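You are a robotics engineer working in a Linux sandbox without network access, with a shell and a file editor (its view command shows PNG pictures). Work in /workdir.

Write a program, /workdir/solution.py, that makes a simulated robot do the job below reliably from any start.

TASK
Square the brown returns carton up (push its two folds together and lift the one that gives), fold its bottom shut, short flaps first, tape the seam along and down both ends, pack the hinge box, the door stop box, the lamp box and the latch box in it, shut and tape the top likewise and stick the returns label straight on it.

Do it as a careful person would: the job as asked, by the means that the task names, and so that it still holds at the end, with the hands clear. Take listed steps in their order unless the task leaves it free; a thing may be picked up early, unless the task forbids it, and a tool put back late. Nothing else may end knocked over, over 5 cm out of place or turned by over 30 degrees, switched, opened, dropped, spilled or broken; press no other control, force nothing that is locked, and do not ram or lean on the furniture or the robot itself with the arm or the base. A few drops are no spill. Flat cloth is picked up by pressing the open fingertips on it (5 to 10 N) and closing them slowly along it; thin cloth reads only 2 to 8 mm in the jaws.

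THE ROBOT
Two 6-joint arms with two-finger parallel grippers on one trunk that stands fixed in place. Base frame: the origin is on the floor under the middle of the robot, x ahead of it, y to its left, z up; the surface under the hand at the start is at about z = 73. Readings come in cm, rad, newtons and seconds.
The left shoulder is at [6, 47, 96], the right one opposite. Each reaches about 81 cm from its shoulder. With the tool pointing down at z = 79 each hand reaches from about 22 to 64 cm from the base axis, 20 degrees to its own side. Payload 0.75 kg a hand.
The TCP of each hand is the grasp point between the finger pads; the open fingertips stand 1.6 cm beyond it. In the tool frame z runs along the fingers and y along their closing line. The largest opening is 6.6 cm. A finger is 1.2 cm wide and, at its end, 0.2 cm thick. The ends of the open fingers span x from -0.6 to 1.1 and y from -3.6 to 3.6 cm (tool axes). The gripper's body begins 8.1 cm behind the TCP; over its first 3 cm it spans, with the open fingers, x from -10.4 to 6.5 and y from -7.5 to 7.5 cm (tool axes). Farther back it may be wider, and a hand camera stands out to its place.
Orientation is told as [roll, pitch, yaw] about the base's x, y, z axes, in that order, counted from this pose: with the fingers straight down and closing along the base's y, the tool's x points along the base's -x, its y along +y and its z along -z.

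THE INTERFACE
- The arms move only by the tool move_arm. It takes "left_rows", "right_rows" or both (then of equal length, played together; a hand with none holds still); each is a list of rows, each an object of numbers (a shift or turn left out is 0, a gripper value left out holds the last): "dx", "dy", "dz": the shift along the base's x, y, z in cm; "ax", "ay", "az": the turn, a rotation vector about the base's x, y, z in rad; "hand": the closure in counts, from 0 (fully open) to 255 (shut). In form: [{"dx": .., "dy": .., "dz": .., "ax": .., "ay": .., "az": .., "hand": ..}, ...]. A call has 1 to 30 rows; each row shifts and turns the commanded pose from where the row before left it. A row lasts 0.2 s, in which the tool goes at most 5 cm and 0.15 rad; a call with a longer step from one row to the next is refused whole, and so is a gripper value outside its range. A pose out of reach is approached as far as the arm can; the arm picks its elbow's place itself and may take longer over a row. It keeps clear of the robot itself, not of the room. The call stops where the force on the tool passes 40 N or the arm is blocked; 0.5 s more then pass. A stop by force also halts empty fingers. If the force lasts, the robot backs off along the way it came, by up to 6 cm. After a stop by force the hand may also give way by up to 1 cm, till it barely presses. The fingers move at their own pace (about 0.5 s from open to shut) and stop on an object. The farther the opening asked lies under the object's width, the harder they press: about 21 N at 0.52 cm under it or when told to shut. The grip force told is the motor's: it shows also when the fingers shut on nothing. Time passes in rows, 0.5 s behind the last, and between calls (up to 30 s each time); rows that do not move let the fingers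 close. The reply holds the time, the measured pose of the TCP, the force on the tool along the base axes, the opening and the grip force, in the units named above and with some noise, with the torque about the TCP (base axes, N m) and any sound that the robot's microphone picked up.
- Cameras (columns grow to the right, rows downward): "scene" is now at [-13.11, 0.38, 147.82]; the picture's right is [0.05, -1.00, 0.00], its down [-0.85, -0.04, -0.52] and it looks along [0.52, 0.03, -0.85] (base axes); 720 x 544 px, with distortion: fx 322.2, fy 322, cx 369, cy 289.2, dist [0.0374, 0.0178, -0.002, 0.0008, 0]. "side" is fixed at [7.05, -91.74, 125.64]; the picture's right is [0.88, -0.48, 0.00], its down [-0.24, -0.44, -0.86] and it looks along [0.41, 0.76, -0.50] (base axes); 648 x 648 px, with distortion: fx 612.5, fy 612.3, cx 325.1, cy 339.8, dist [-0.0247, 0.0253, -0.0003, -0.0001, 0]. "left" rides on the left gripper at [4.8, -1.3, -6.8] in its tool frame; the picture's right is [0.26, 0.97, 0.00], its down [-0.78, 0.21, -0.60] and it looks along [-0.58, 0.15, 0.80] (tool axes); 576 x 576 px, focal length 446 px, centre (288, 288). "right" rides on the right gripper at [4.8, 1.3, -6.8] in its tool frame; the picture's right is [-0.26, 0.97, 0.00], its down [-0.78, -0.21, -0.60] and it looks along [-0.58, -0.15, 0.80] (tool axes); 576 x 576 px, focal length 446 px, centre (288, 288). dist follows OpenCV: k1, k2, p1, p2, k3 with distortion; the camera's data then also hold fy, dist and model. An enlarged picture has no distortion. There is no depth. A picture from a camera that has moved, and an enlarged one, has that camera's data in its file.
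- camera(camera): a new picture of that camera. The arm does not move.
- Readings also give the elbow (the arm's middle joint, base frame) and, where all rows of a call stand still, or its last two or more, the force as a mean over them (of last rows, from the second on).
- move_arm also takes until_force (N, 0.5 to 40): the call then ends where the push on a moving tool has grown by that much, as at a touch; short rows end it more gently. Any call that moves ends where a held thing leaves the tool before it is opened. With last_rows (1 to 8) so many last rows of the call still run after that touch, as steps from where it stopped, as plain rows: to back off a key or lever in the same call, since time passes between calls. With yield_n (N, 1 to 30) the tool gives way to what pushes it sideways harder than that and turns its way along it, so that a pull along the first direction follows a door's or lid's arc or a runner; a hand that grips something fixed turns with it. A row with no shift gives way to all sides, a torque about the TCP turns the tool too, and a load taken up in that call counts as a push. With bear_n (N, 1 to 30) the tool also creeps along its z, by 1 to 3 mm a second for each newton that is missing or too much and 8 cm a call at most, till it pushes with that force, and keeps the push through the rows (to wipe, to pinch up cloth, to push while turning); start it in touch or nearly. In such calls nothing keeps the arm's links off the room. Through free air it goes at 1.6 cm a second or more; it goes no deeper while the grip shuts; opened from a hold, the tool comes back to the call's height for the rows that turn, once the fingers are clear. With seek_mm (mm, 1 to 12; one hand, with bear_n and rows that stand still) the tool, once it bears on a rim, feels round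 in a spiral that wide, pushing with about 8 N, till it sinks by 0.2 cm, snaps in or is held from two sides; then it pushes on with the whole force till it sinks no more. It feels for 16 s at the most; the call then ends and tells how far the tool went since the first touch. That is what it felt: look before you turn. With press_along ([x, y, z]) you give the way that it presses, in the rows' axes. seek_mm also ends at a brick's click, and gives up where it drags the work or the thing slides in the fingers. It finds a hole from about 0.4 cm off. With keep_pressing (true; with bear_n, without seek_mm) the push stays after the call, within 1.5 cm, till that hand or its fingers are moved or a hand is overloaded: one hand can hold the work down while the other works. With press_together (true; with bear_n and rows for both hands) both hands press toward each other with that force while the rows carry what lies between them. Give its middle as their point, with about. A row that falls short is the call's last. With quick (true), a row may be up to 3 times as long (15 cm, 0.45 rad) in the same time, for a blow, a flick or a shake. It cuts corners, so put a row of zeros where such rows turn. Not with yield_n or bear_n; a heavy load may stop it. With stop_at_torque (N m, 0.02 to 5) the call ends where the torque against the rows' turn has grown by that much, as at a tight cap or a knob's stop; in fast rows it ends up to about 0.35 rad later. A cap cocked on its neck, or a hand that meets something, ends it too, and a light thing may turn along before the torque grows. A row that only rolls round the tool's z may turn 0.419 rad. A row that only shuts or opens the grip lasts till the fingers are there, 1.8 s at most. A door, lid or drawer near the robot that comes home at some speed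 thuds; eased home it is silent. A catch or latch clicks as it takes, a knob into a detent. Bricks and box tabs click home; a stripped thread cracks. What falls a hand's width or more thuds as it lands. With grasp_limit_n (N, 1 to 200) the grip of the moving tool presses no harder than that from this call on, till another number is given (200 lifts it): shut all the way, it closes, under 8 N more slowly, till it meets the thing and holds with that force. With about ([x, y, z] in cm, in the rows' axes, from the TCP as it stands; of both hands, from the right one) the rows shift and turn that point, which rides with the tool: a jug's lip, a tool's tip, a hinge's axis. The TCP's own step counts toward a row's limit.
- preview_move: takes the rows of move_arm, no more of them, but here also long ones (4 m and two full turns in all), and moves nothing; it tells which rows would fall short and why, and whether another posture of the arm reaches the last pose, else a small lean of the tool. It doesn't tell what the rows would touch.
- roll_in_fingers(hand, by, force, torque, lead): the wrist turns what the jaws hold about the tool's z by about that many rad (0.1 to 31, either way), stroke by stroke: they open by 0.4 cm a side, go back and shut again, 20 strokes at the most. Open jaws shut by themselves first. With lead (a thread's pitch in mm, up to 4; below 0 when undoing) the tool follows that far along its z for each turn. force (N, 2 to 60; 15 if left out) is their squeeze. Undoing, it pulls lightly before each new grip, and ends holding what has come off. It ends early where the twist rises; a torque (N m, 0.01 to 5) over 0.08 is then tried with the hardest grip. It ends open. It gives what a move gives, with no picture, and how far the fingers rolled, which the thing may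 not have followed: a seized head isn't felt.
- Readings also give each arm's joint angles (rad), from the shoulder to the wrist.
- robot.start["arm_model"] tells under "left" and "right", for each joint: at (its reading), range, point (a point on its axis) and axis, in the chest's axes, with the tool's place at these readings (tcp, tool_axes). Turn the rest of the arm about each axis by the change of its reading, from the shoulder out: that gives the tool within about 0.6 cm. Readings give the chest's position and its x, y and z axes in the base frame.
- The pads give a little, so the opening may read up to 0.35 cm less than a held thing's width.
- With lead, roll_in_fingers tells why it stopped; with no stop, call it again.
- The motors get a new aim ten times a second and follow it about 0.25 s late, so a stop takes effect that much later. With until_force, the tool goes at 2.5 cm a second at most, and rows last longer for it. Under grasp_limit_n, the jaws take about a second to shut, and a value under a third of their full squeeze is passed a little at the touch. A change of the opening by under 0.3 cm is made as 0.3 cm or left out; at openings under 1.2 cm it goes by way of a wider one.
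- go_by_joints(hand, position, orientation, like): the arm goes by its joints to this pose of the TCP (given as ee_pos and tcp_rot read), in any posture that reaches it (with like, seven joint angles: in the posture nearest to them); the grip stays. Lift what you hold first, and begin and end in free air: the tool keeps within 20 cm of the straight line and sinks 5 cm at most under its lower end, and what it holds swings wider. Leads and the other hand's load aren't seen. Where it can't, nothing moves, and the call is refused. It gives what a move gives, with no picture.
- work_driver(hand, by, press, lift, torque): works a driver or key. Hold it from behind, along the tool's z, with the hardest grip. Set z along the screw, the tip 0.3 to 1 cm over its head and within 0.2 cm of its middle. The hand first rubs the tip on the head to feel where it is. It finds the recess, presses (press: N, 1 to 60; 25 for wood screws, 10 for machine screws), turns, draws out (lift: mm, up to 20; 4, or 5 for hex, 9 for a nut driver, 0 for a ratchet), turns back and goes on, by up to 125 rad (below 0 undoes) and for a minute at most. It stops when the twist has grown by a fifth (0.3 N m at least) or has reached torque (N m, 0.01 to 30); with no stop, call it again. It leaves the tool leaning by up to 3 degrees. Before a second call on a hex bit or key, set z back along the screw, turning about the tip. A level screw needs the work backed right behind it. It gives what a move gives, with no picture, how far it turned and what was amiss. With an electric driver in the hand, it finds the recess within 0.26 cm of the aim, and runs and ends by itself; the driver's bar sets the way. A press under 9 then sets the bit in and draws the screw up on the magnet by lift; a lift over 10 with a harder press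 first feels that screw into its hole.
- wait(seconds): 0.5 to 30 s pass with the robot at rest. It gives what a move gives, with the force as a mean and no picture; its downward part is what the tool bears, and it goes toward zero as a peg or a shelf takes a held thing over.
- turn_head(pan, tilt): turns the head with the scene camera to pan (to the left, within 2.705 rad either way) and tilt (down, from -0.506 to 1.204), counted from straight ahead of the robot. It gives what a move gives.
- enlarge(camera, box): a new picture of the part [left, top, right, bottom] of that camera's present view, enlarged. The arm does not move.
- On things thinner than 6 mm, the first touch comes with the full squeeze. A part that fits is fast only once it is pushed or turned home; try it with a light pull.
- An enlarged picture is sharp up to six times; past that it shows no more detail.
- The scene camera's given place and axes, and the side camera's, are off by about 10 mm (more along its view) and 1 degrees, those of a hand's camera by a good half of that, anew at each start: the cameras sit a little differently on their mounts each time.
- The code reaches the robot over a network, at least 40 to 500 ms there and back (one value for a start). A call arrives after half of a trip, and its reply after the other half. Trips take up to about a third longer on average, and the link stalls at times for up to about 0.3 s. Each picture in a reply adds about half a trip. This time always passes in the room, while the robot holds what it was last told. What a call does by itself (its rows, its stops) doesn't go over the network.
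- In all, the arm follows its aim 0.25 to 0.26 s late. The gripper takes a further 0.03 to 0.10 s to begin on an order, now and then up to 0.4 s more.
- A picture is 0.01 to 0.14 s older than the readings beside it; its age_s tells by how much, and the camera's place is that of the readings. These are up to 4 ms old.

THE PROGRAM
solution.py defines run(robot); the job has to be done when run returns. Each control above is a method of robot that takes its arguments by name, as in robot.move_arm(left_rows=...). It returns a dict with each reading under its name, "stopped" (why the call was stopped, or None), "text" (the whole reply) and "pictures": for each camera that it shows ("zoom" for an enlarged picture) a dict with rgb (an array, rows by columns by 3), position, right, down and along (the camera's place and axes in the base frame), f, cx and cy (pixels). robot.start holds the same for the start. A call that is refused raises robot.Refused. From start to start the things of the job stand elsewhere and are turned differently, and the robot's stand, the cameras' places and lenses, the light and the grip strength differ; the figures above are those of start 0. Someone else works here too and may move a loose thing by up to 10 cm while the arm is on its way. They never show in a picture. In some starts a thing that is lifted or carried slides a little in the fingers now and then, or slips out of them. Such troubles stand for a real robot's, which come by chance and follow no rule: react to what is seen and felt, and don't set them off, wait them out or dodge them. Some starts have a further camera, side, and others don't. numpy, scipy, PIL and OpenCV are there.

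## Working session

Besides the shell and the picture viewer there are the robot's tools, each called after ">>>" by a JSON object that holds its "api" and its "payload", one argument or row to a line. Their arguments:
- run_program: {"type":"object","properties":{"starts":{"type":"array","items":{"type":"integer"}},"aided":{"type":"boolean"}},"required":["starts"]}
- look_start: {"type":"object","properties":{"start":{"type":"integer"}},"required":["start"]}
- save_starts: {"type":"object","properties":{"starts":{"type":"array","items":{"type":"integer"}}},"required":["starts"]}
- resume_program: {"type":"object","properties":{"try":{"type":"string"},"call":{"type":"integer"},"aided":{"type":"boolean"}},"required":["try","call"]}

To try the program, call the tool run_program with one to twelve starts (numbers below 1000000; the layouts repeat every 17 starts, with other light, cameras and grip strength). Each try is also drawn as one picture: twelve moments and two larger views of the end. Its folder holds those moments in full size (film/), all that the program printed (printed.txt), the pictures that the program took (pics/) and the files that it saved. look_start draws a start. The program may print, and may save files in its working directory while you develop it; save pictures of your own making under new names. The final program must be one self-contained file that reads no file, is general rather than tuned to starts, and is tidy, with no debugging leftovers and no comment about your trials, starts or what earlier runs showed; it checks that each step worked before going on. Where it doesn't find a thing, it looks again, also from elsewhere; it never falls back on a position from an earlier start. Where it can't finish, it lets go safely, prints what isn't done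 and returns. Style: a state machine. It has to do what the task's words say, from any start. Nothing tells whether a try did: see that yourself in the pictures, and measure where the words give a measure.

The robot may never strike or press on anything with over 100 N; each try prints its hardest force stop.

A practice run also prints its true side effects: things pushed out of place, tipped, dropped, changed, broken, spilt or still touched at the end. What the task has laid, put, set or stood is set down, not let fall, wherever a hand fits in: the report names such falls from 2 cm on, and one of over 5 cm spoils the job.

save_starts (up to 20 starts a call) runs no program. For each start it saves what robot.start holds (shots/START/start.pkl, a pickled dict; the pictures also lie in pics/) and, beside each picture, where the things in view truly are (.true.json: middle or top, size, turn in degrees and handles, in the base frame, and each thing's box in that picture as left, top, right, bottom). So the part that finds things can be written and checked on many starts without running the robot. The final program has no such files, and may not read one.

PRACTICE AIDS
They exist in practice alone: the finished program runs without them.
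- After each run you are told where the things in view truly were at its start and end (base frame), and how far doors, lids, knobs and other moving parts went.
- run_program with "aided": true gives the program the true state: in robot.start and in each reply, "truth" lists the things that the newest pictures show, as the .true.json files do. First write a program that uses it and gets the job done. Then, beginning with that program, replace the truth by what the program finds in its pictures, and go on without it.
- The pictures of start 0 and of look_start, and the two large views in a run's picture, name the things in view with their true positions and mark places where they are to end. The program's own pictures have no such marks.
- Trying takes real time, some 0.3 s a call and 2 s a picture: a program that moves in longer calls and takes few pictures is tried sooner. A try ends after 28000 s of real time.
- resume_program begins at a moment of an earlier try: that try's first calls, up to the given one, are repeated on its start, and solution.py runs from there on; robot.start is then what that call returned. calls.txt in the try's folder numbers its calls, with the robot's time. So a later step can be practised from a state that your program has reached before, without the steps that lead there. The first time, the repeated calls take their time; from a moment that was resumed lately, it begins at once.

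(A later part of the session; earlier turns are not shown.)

View /workdir/v/a.png

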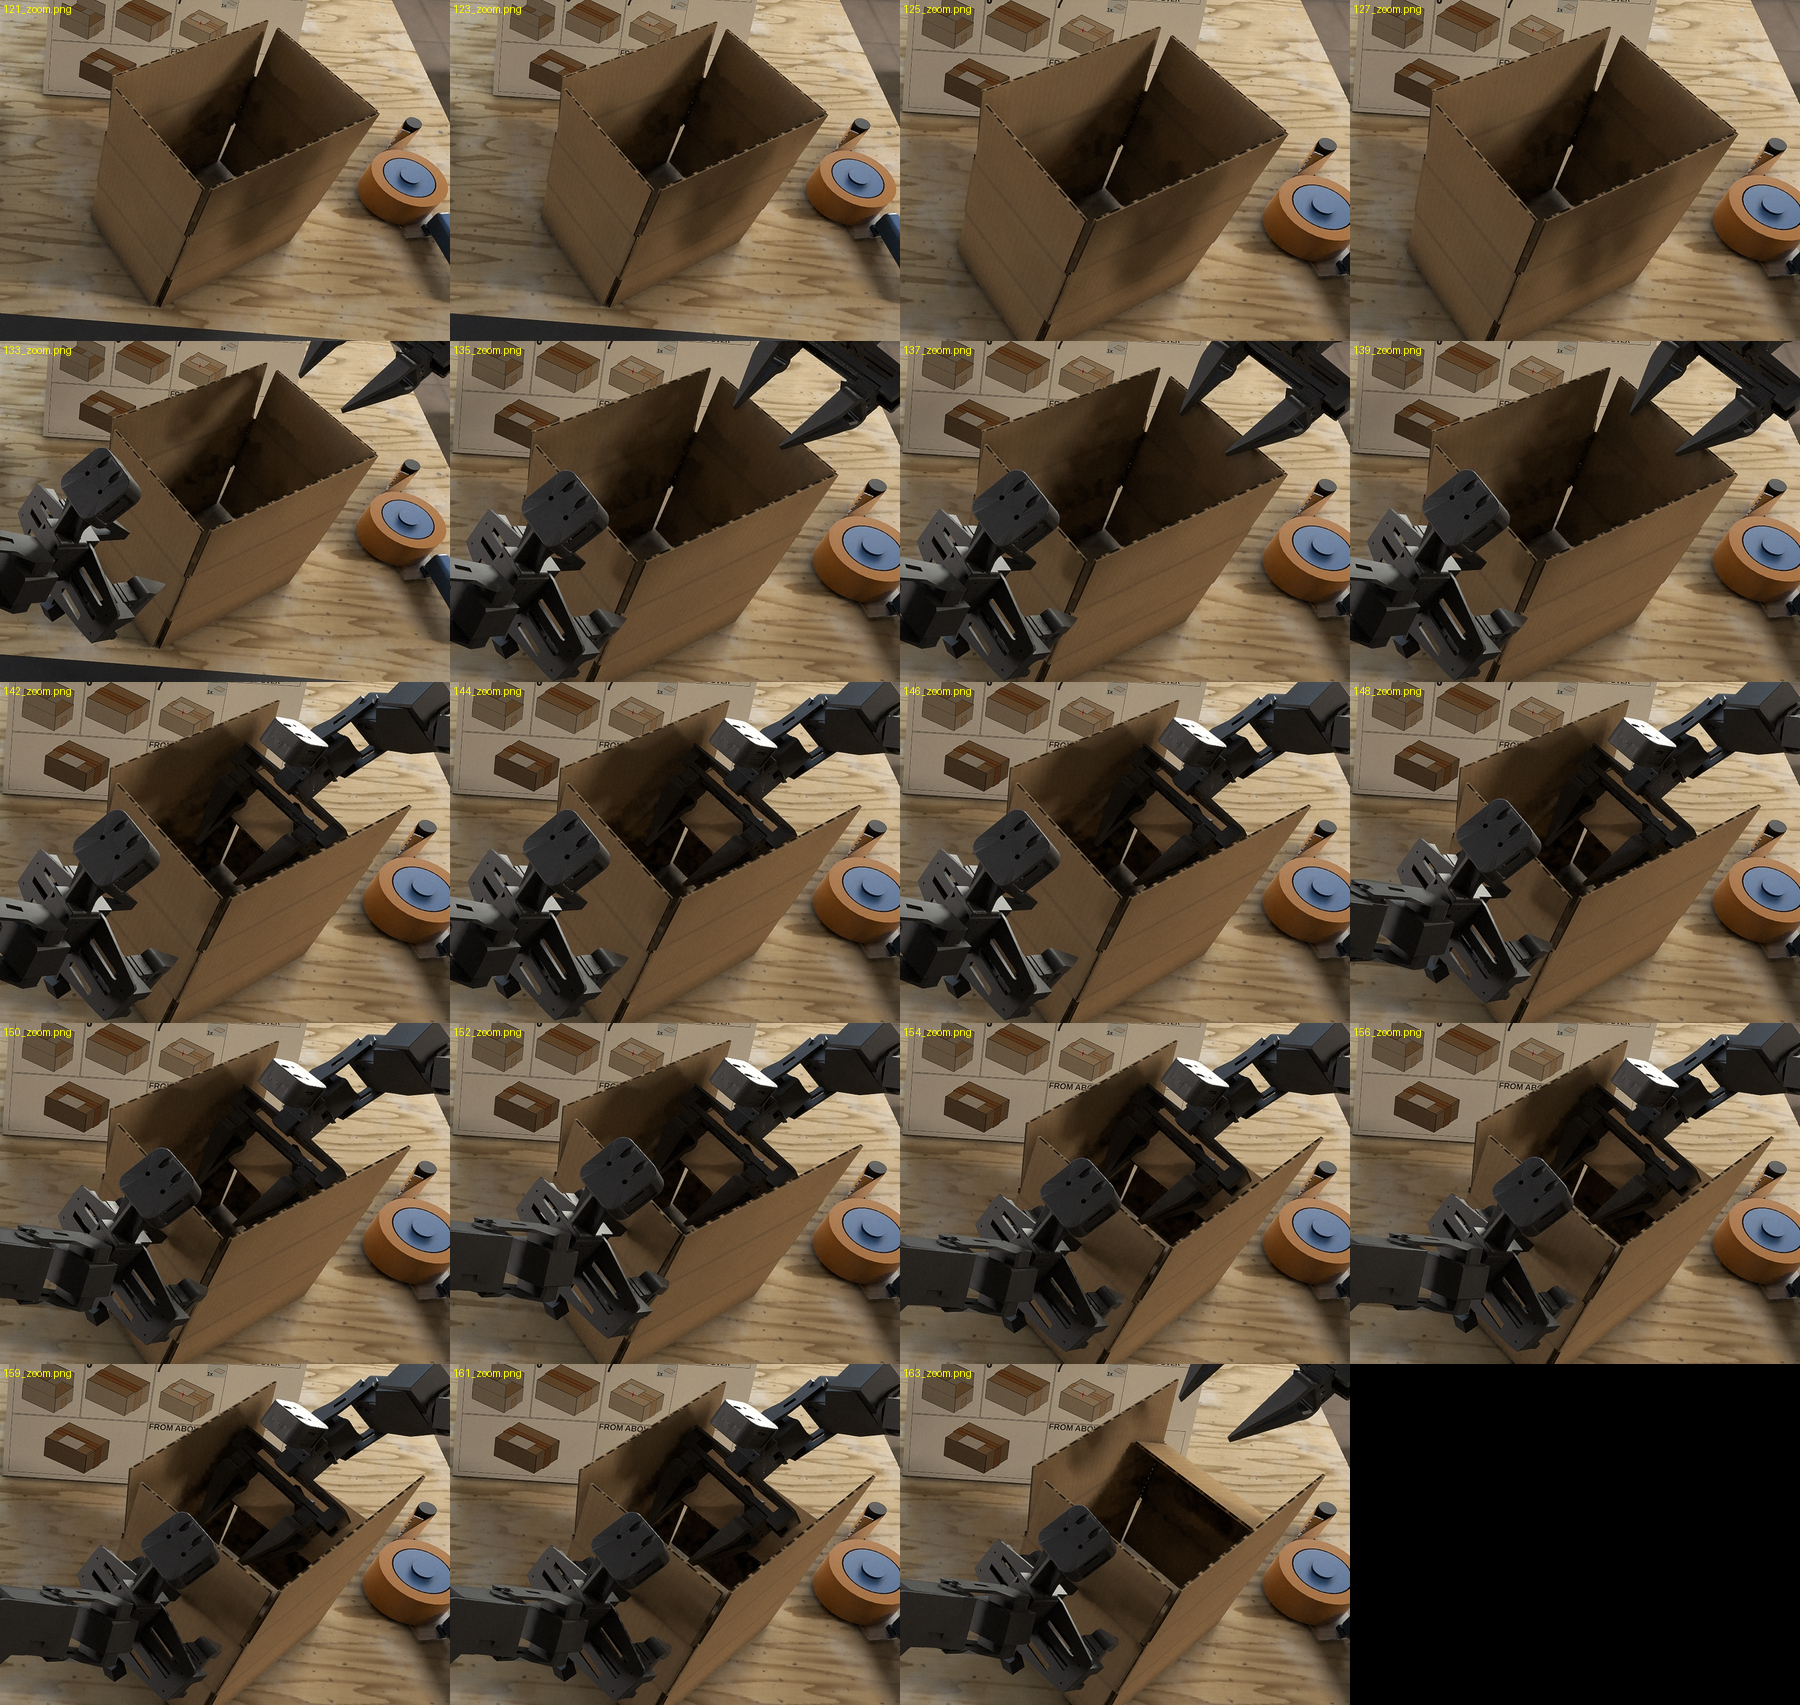

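```bash
cd /workdir && wc -l src/*.py && cat src/a_base.py src/b_arms.py
```

```text
  326 src/a_base.py
  252 src/b_arms.py
  149 src/c_things.py
  502 src/e_job.py
  301 src/f_job.py
   13 src/g_main.py
  127 src/z_dev.py
 1670 total
"""Set up, pack, tape and label a returns carton with two arms.

Lengths are in cm and forces in N. Joint angles are in rad, all other angles in degrees.
"""
import itertools
from dataclasses import dataclass, field, replace
from typing import NamedTuple

import cv2
import numpy as np
from scipy.optimize import least_squares
from scipy.spatial.transform import Rotation

X, Y, Z = np.eye(3)
LEFT, RIGHT = HANDS = ("left", "right")
BENCH = 73.0
JAW = 6.6


class Trouble(Exception):
    """A step did not go as planned; the state machine looks again and goes on from what it sees."""


# ---------------------------------------------------------------- geometry

def sin(a):
    return np.sin(np.radians(a))


def cos(a):
    return np.cos(np.radians(a))


def wrap(a, period=360):
    return (a + period / 2) % period - period / 2


def norm(v):
    return np.linalg.norm(v, axis=-1)


def unit(v):
    return np.asarray(v, float) / norm(v)[..., None]


def heading(az):
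    return np.stack([cos(az), sin(az), np.zeros_like(az, float)], -1)


def azimuth(v):
    return np.degrees(np.arctan2(v[..., 1], v[..., 0]))


def level(p, z=0.0):
    return np.array([p[0], p[1], z])


def exp(v):
    return Rotation.from_rotvec(v).as_matrix()


def log(R):
    return Rotation.from_matrix(R).as_rotvec()


def turn(axis, angle):
    return exp(np.radians(angle) * np.asarray(axis, float))


def axes(z, y):
    z = unit(z)
    y = unit(y - z * (y @ z))
    return np.stack([np.cross(y, z), y, z], 1)


def tool(az, tilt, roll=0):
    """Tool axes: pointing toward az, tilt off straight down; at roll 0 the jaws close level."""
    return axes(sin(tilt) * heading(az) - cos(tilt) * Z, heading(az + 90)) @ turn(Z, roll)


class Pose(NamedTuple):
    p: np.ndarray
    R: np.ndarray

    def at(self, local):
        return self.p + np.asarray(local, float) @ self.R.T

    def local(self, point):
        return (np.asarray(point, float) - self.p) @ self.R

    def shifted(self, by):
        return Pose(self.p + by, self.R)

    def back(self, by):
        return self.shifted(-by * self.R[:, 2])

    def turned(self, axis, angle, about):
        R = turn(axis, angle)
        return Pose(about + R @ (self.p - about), R @ self.R)

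    def toward(self, other, share):
        return Pose(self.p + share * (other.p - self.p), exp(share * log(other.R @ self.R.T)) @ self.R)

    def __matmul__(self, other):
        return Pose(self.at(other.p), self.R @ other.R)

    def inverse(self):
        return Pose(-self.p @ self.R, self.R.T)


def placing(local, point, R):
    """The pose with axes R whose local point lies at the given one."""
    return Pose(np.asarray(point, float) - R @ np.asarray(local, float), R)


def tip(point, R, side=0, opening=JAW):
    """The pose with the fingertips' middle, or with one fingertip, at a point."""
    return placing((0, side * opening / 2, 1.6), point, R)


# ---------------------------------------------------------------- arm model

SHOULDER = {LEFT: np.array([6, 47, 96.0]), RIGHT: np.array([6, -47, 96.0])}
MIRROR = {LEFT: np.array([-1, 1, 1, -1, 1, -1]), RIGHT: np.ones(6)}
LOWEST = np.array([-3.05, -1.81, 0.3, -3.02, -1.8, -3.02])
HIGHEST = np.array([3.05, 1.2, 3.05, 3.02, 2.16, 3.02])
STIFFNESS = np.array([85, 270, 200, 55, 75, 22.0])
SAG = np.array([0, 2.7, 1.9, 10, 7.5, 0]) / 1000
FRICTION = np.array([4.3, 5.5, 8.5, 4, 3.2, 6.5]) / 1000
LOAD_FRICTION = np.array([0, 0.9, 0, 0, 0, 0]) / 1000
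DOWN = np.diag([-1.0, 1, -1])


def spin(axis, angle):
    i, j = (axis + 1) % 3, (axis + 2) % 3
    R = np.zeros(np.shape(angle) + (3, 3))
    R[..., axis, axis] = 1
    R[..., i, i] = R[..., j, j] = np.cos(angle)
    R[..., j, i] = np.sin(angle)
    R[..., i, j] = -R[..., j, i]
    return R


def links(hand, q):
    """Elbow, wrist and the axes behind each joint, for one posture or many."""
    q = q * MIRROR[hand]
    frames = list(itertools.accumulate((spin(a, q[..., j]) for j, a in enumerate((2, 1, 1, 2, 1, 2))), np.matmul))
    elbow = SHOULDER[hand] + frames[1] @ np.array([6, 0, 30.0])
    return elbow, elbow + 30 * frames[2][..., 2], frames


def forward(hand, q):
    _, wrist, frames = links(hand, q)
    return Pose(wrist + 20 * frames[5][..., 2], frames[5])


def inverse(hand, pose):
    """Both postures for a pose, whatever the joints' ranges; none where it is too far."""
    w = pose.p - 20 * pose.R[:, 2] - SHOULDER[hand]
    d, upper = norm(w), np.hypot(6, 30)
    if not 2 < d < upper + 29.99:
        return []
    bend = np.arctan2(6, 30)
    q1 = np.arctan2(w[1], w[0])
    q2 = np.arctan2(np.hypot(w[0], w[1]), w[2]) - np.arccos((upper ** 2 + d * d - 900) / (2 * upper * d)) - bend
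    q3 = np.pi - np.arccos((upper ** 2 + 900 - d * d) / (60 * upper)) + bend
    M = (spin(2, q1) @ spin(1, q2 + q3)).T @ pose.R
    return [MIRROR[hand] * [q1, q2, q3, np.arctan2(s * M[1, 2], s * M[0, 2]), s * np.arccos(np.clip(M[2, 2], -1, 1)),
                            np.arctan2(s * M[2, 1], -s * M[2, 0])] for s in (1, -1)]


def joint_room(q):
    return np.minimum(q - LOWEST, HIGHEST - q).min(-1)


def nearest_posture(hand, pose, q):
    """The posture for a pose that the arm comes to from q without a jump."""
    options = [q + wrap(s - q, 2 * np.pi) for s in inverse(hand, pose)]
    return min(options, key=lambda s: abs(s - q).sum(), default=None)


def between(start, poses, step, twist):
    """The straight way through the poses, in short steps."""
    out = []
    for goal in poses:
        n = steps_needed(start, goal, step, twist)
        out += [start.toward(goal, (i + 1) / n) for i in range(n)]
        start = goal
    return out


def steps_needed(a, b, step, twist):
    return max(1, int(np.ceil(max(norm(b.p - a.p) / step, norm(log(b.R @ a.R.T)) / twist) - 1e-6)))


def follow(hand, q, poses):
    """The postures along the straight way through the poses; None where it leaves the arm's reach."""
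    out = [q]
    for pose in between(forward(hand, q), poses, 2, 0.08):
        out.append(nearest_posture(hand, pose, out[-1]))
        if out[-1] is None:
            return None
    return np.array(out)


def raised(hand, pose, by, q=None):
    """A pose lifted straight up, and leant outward as little as the wrist needs (coming from q, if given)."""
    top = pose.shifted(by * Z)
    axis = unit(np.cross(top.p - SHOULDER[hand], Z))
    for lean in (0, 8, 16, 28, 45):
        leant = top.turned(axis, lean, top.p)
        ways = [follow(hand, start, [leant]) for start in (inverse(hand, leant) if q is None else [q])]
        if any(way is not None and joint_room(way[-1]) > 0.05 for way in ways):
            return leant
    return top


def joint_torques(hand, q, point, force):
    elbow, wrist, frames = links(hand, q)
    origins = np.array([SHOULDER[hand]] * 2 + [elbow] + [wrist] * 3)
    directions = np.array([R[:, a] for R, a in zip(frames, (2, 1, 1, 2, 1, 2))]) * MIRROR[hand][:, None]
    return np.cross(directions, (point - origins) / 100) @ force


def weight_torques(hand, q):
    elbow, wrist, frames = links(hand, q)
    index = np.arange(6)
    return (joint_torques(hand, q, wrist + frames[5] @ [-1.5, 0, 10], -10 * Z)
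            + joint_torques(hand, q, (elbow + wrist) / 2, -8 * Z) * (index < 3)
            + joint_torques(hand, q, (elbow + SHOULDER[hand]) / 2, -6 * Z) * (index < 2))


# ---------------------------------------------------------------- keeping clear

class Block(NamedTuple):
    pose: Pose
    half: np.ndarray


def block(centre, size, az=0.0):
    return Block(Pose(np.asarray(centre, float), turn(Z, az)), np.asarray(size, float) / 2)


FURNITURE = [block((60, 0, BENCH - 10), (120, 240, 20)), block((-3, 0, 73.3), (40, 124, 20))]


def hand_balls(hand, opening):
    """Balls (x, y, z, radius) round the gripper in the tool frame."""
    y = opening / 2
    balls = [(x, s * (y + dy), z, r) for s in (1, -1) for x, dy, z, r in (
        (0.1, 0.1, 1.1, 0.6), (0, 0.4, -0.6, 1.1), (0, 0.8, -2.8, 1.7), (0, 1.3, -5.6, 2.3))]
    balls += [(x, y, -9.4, 1.9) for x in (-1.9, 1.3) for y in (-5.9, -3, 0, 3, 5.9)]
    balls += [(5.2, 1.4 if hand == RIGHT else -1.4, -7.9, 1.7), (-8.8, 0, -12, 3.3), (-5, 0, -12.5, 2.5)]
    balls += [(0, 0, z, 3.8) for z in (-13.5, -17, -21)]
    return np.array(balls)


def arm_balls(hand, q, carried):
    """Centres and radii of the balls round an arm, for one posture or many."""
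    elbow, wrist, frames = links(hand, q)
    R = frames[5]
    centres = (wrist + 20 * R[..., 2])[..., None, :] + carried[:, :3] @ np.swapaxes(R, -1, -2)
    share = np.linspace(0, 0.85, 6)[:, None]
    fore = elbow[..., None, :] + share * (wrist - elbow)[..., None, :]
    upper = elbow[..., None, :] + share[1:4] * (SHOULDER[hand] - elbow)[..., None, :]
    return np.concatenate([centres, fore, upper], -2), np.r_[carried[:, 3], [3.6] * 9]


class Space:
    """What one arm has to keep clear of."""

    def __init__(self, hand, carried, blocks, other=None):
        self.hand, self.carried, self.other = hand, carried, other
        self.origins = np.array([b.pose.p for b in blocks])
        self.axes = np.array([b.pose.R for b in blocks])
        self.halves = np.array([b.half for b in blocks])

    def gaps(self, q):
        """The balls' centres, and the gap from each ball to each obstacle."""
        centres, radii = arm_balls(self.hand, q, self.carried)
        out = abs(np.einsum("...bi,bij->...bj", centres[..., None, :] - self.origins, self.axes)) - self.halves
        gaps = norm(np.maximum(out, 0)) + np.minimum(out.max(-1), 0)
        if self.other is not None:
            apart = (norm(centres[..., None, :] - self.other[0]) - self.other[1]).min(-1)
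            gaps = np.concatenate([gaps, apart[..., None]], -1)
        return centres, gaps - radii[:, None]

    def room(self, q):
        """The least gap, but for that between the fingers and the bench."""
        gaps = self.gaps(q)[1]
        gaps[..., :8, 0] = np.inf
        return gaps.min()

    def path(self, start, goal, rng, margin=2.5):
        """Postures to pass on straight joint moves from start to goal, or None."""
        ends = [self.gaps(start), self.gaps(goal)]

        def free(a, b):
            q = np.linspace(a, b, int(abs(b - a) @ [30, 30, 25, 10, 12, 8]) + 3)
            for part in (q[::5], q):
                centres, gaps = self.gaps(part)
                need = np.minimum(*(g + 0.2 * norm(centres - c)[..., None] - 0.6 for c, g in ends))
                if (gaps < np.minimum(need, margin)).any():
                    return False
            return True

        def length(*way):
            return sum(norm((b - a) * [3, 3, 2, 1, 1, 0.7]) for a, b in zip(way, way[1:]))

        if free(start, goal):
            return [goal]
        firsts, lasts = [], []
        for spread in (0.15, 0.3, 0.5, 0.8):
            vias = start + rng.uniform(-0.1, 1.1, (120, 1)) * (goal - start)
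            vias += spread * (rng.normal(size=vias.shape) * [0.7, 0.5, 0.7, 1, 1, 1] - [0, 0.5, 0, 0, 0, 0])
            for via in sorted(vias[joint_room(vias) > 0.1], key=lambda v: length(start, v, goal)):
                first, last = free(start, via), free(via, goal)
                if first and last:
                    return [via, goal]
                firsts += [via] * first
                lasts += [via] * last
            pairs = sorted(itertools.product(firsts, lasts), key=lambda ab: length(start, *ab, goal))
            for a, b in pairs[:150]:
                if free(a, b):
                    return [a, b, goal]
        return None


# ---------------------------------------------------------------- the arms

class Push(NamedTuple):
    """A pose at which the hand also pushes with a force, at the TCP or at another point."""
    pose: Pose
    force: np.ndarray = np.zeros(3)
    point: np.ndarray = None


class Arms:
    """Moves the soft arms, making up for their sag and friction, and keeps their readings."""

    def __init__(self, robot):
        self.robot, self.reply = robot, robot.start
        self.rng = np.random.default_rng(0)
        self.aim = {h: self.pose(h) for h in HANDS}
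        self.goal = {h: Push(self.pose(h)) for h in HANDS}
        self.drift = {h: np.zeros(6) for h in HANDS}
        self.bias = {h: np.zeros(3) for h in HANDS}
        self.load = {h: np.zeros((0, 4)) for h in HANDS}
        self.sounds = ""

    def pose(self, hand):
        R = Rotation.from_euler("xyz", self.reply[hand + "_tcp_rot"]).as_matrix() @ DOWN
        return Pose(np.array(self.reply[hand + "_ee_pos"], float), R)

    def posture(self, hand):
        return np.delete(np.array(self.reply[hand + "_joint angles"], float), 2)

    def opening(self, hand):
        return self.reply[hand + "_gripper_width"]

    def force(self, hand):
        return np.array(self.reply[hand + "_force"], float)

    def carried(self, hand, opening=None):
        return np.vstack([hand_balls(hand, self.opening(hand) if opening is None else opening), self.load[hand]])

    def balls(self, hand):
        return arm_balls(hand, self.posture(hand), self.carried(hand))

    def swept(self, hand, poses):
        """The balls that an arm passes through on its way from where it is through the poses."""
        way = follow(hand, self.posture(hand), poses)
        if way is None:
            raise Trouble(f"the {hand} arm can't follow its way")
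        centres, radii = arm_balls(hand, way[::4], self.carried(hand))
        return centres.reshape(-1, 3), np.tile(radii, len(centres))

    def room(self, hand, poses, blocks, opening=JAW, other=None):
        """How well a hand can go through the poses: its least gap, or less where a joint comes near its end."""
        space = Space(hand, self.carried(hand, opening), FURNITURE + list(blocks), other)
        ways = [follow(hand, q, poses[1:]) for q in inverse(hand, poses[0])]
        return max((min(space.room(way), 12 * joint_room(way).min()) for way in ways if way is not None), default=-99)

    def call(self, name, **arguments):
        try:
            self.reply = getattr(self.robot, name)(**arguments)
        except self.robot.Refused as refusal:
            raise Trouble(f"{name} was refused: {refusal}")
        self.sounds += " ".join(line for line in self.reply["text"].splitlines() if line.startswith("heard"))
        return self.reply["stopped"] or ("out of reach" if "out of reach" in self.reply["text"] else None)

    def heard(self):
        """The sounds since this was last asked."""
        sounds, self.sounds = self.sounds, ""
        return sounds

    def take_stock(self, hand):
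        """Starts afresh from where the hand stands, after a move that the robot ended or steered."""
        self.aim[hand], self.goal[hand] = self.pose(hand), Push(self.pose(hand))
        self.bias[hand] = np.zeros(3)

    def commanded(self, hand, q, drift, push):
        """The posture to command so that the arm stands at q, having moved that way, and pushes."""
        weight = weight_torques(hand, q)
        point = push.pose.p if push.point is None else push.point
        return (q - SAG * weight + drift * (FRICTION + LOAD_FRICTION * abs(weight))
                + joint_torques(hand, q, point, push.force) / STIFFNESS)

    def commands(self, hand, pushes):
        q = nearest_posture(hand, self.goal[hand].pose, self.posture(hand))
        q, drift, out = self.posture(hand) if q is None else q, self.drift[hand], []
        for push in pushes:
            last, q = q, nearest_posture(hand, push.pose, q)
            if q is None or joint_room(q) < -0.03 and abs(q[4]) > 0.35:
                raise Trouble(f"the {hand} arm can't reach {push.pose.p.round()}")
            drift = np.clip(drift + (q - last) / 0.003, -1, 1)
            command = self.commanded(hand, q, drift, push)
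            command[2] = max(command[2], 0.3)
            out.append(forward(hand, command).shifted(self.bias[hand]))
        return out, drift

    def move(self, left=None, right=None, step=2.0, twist=0.09, grip=None, rest=0, **options):
        """Moves the hands in step along straight ways through poses or pushes; tells why it ended early."""
        ways = {h: [w] if isinstance(w, tuple) else list(w) for h, w in zip(HANDS, (left, right)) if w is not None}
        count = max(map(len, ways.values()))
        last, fine = {h: self.goal[h] for h in ways}, {h: [] for h in ways}
        for i in range(count):
            goals = {h: w[min(i, len(w) - 1)] for h, w in ways.items()}
            goals = {h: g if isinstance(g, Push) else Push(g) for h, g in goals.items()}
            n = max(max(steps_needed(last[h].pose, g.pose, step, twist), int(norm(g.force - last[h].force) / 4))
                    for h, g in goals.items())
            for h, g in goals.items():
                for share in np.arange(1, n + 1) / n:
                    pose = last[h].pose.toward(g.pose, share)
                    point = None if g.point is None else pose.at(g.pose.local(g.point))
                    fine[h].append(Push(pose, last[h].force + share * (g.force - last[h].force), point))
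            last = goals
        planned = {h: self.commands(h, fine[h] + fine[h][-1:] * rest) for h in ways}
        for h in ways:
            self.goal[h], self.drift[h] = last[h], planned[h][1]
        return self.send({h: planned[h][0] for h in ways}, grip or {}, options)

    def send(self, aims, grip, options):
        rows = {h: [] for h in aims}
        for i in range(len(next(iter(aims.values())))):
            n = max(steps_needed(self.aim[h], aims[h][i], 4.5, 0.14) for h in aims)
            for h in aims:
                old, self.aim[h] = self.aim[h], aims[h][i]
                values = np.r_[self.aim[h].p - old.p, log(self.aim[h].R @ old.R.T)] / n
                rows[h] += [row(values, grip.get(h))] * n
        for i in range(0, len(rows[h]), 30):
            stop = self.call("move_arm", **{h + "_rows": r[i:i + 30] for h, r in rows.items()}, **options)
            if stop or "bear_n" in options:
                for h in aims:
                    self.take_stock(h)
            if stop:
                return stop
        return None

    def glide(self, left=None, right=None, **options):
        """Like move, for ways on which nothing should stop the hands."""
        stop = self.move(left, right, **options)
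        if stop:
            raise Trouble(f"a move ended early: {stop}")

    def error(self, hand):
        return self.goal[hand].pose.p - self.pose(hand).p

    def settle(self, *hands, tolerance=0.25, tries=2, limit=2.0, free=None):
        """Corrects what is left between the hands and their goals, except along the free direction."""
        for _ in range(tries):
            off = {h: self.error(h) if free is None else self.error(h) - free * (self.error(h) @ free) for h in hands}
            off = {h: e for h, e in off.items() if norm(e) > tolerance}
            if not off:
                break
            for h, e in off.items():
                bias = self.bias[h] + e
                self.bias[h] = bias * min(1, limit / norm(bias))
            self.glide(**{h: self.goal[h] for h in off})

    def reach(self, left=None, right=None, tolerance=0.25, **options):
        self.glide(left, right, **options)
        self.settle(*(h for h, way in zip(HANDS, (left, right)) if way is not None), tolerance=tolerance)

    def press(self, hand, pose, force, point=None, within=2.0):
        """Pushes on from a pose till the hand bears with the force; gives the pose at which it does."""
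        way, gone = unit(force), 0.0
        for _ in range(8):
            self.glide(**{hand: Push(pose.shifted(gone * way), force, point)}, step=0.5)
            ahead = -self.error(hand) @ way
            gone += ahead
            if abs(ahead) < 0.12:
                return pose.shifted(gone * way)
            if gone > within:
                break
        raise Trouble(f"the {hand} hand finds nothing to press on")

    def track(self, hand, pushes, tolerance=0.5, tries=2, limit=2.5):
        """Goes through pushes one by one, and pushes harder or less where the hand stays off them."""
        for push in pushes:
            self.glide(**{hand: push}, step=1.5)
            self.settle(hand, tolerance=tolerance, tries=tries, limit=limit)

    def rise(self, hand, by):
        self.glide(**{hand: raised(hand, self.pose(hand), by, self.posture(hand))})

    def grip(self, hand, opening, limit=200):
        """Sets the jaws to an opening, or shuts them with a force up to the limit; gives the opening reached."""
        self.call("move_arm", **{hand + "_rows": [{"hand": closure(opening)}]}, grasp_limit_n=limit)
        return self.opening(hand)

    def wait(self, seconds=0.5):
        self.call("wait", seconds=seconds)

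    def best_posture(self, hand, poses):
        """The posture at the first pose from which the rest are followed best, and its worth."""
        best = None, -np.inf
        for q in inverse(hand, poses[0]):
            way = follow(hand, q, poses[1:])
            if way is not None and joint_room(way).min() > 0:
                jump = abs(np.diff(way, axis=0)).max(initial=0)
                worth = min(joint_room(way).min(), 0.4) - 0.3 * max(jump - 0.3, 0)
                best = max(best, (q, worth - 0.02 * abs(q - self.posture(hand)).sum()), key=lambda b: b[1])
        return best

    def travel(self, hand, poses, blocks, gently=False):
        """Takes a hand round the blocks to the first pose, in a posture that suits the later ones."""
        poses = [poses] if isinstance(poses, Pose) else poses
        goal = self.best_posture(hand, poses)[0]
        if goal is None:
            raise Trouble(f"the {hand} arm has no posture for {poses[0].p.round()}")
        space = Space(hand, self.carried(hand), FURNITURE + list(blocks), self.balls(LEFT if hand == RIGHT else RIGHT))
        path = space.path(self.posture(hand), goal, self.rng)
        if path is None:
            raise Trouble(f"the {hand} arm has no free way to {poses[0].p.round()}")
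        self.bias[hand] = np.zeros(3)
        for start, end in zip([self.posture(hand)] + path, path):
            way = np.linspace(start, end, int(abs(end - start).max() / 0.1) + 2)
            if gently and abs(way[:, 4]).min() > 0.3:
                self.glide(**{hand: [forward(hand, q) for q in way[1:]]}, step=4, twist=0.12)
                continue
            for q in np.linspace(start, end, int(abs(end - start).max() / (0.6 if gently else 1.3)) + 2)[1:]:
                self.swing(hand, q)

    def swing(self, hand, q):
        self.drift[hand] = np.clip((q - self.posture(hand)) / 0.02, -1, 1)
        self.goal[hand] = Push(forward(hand, q))
        command = np.clip(self.commanded(hand, q, self.drift[hand], self.goal[hand]), LOWEST, HIGHEST)
        aim = forward(hand, command)
        stop = self.call("go_by_joints", hand=hand, position=aim.p.tolist(), like=np.insert(command, 2, 0).tolist(),
                         orientation=Rotation.from_matrix(aim.R @ DOWN).as_euler("xyz").tolist())
        self.aim[hand] = aim
        if stop:
            self.take_stock(hand)
            raise Trouble(f"the {hand} arm was stopped on its way: {stop}")

    def middle(self):
        return (self.pose(LEFT).p + self.pose(RIGHT).p) / 2

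    def carry_between(self, frames, force):
        """Both hands press toward each other while the point between them moves as the frames do."""
        rows = [row(np.r_[b.p - a.p, log(b.R @ a.R.T)]) for a, b in zip(frames, frames[1:])]
        for i in range(0, len(rows), 30):
            stop = self.call("move_arm", left_rows=rows[i:i + 30], right_rows=rows[i:i + 30], bear_n=force,
                             press_together=True, about=(self.middle() - self.pose(RIGHT).p).tolist())
            for hand in HANDS:
                self.take_stock(hand)
            if stop:
                raise Trouble(f"the carry ended early: {stop}")


def closure(opening):
    return int(np.clip(255 * (1 - opening / JAW), 0, 255))


def row(values, opening=None):
    out = dict(zip(("dx", "dy", "dz", "ax", "ay", "az"), map(float, values)))
    return out if opening is None else {**out, "hand": closure(opening)}
```

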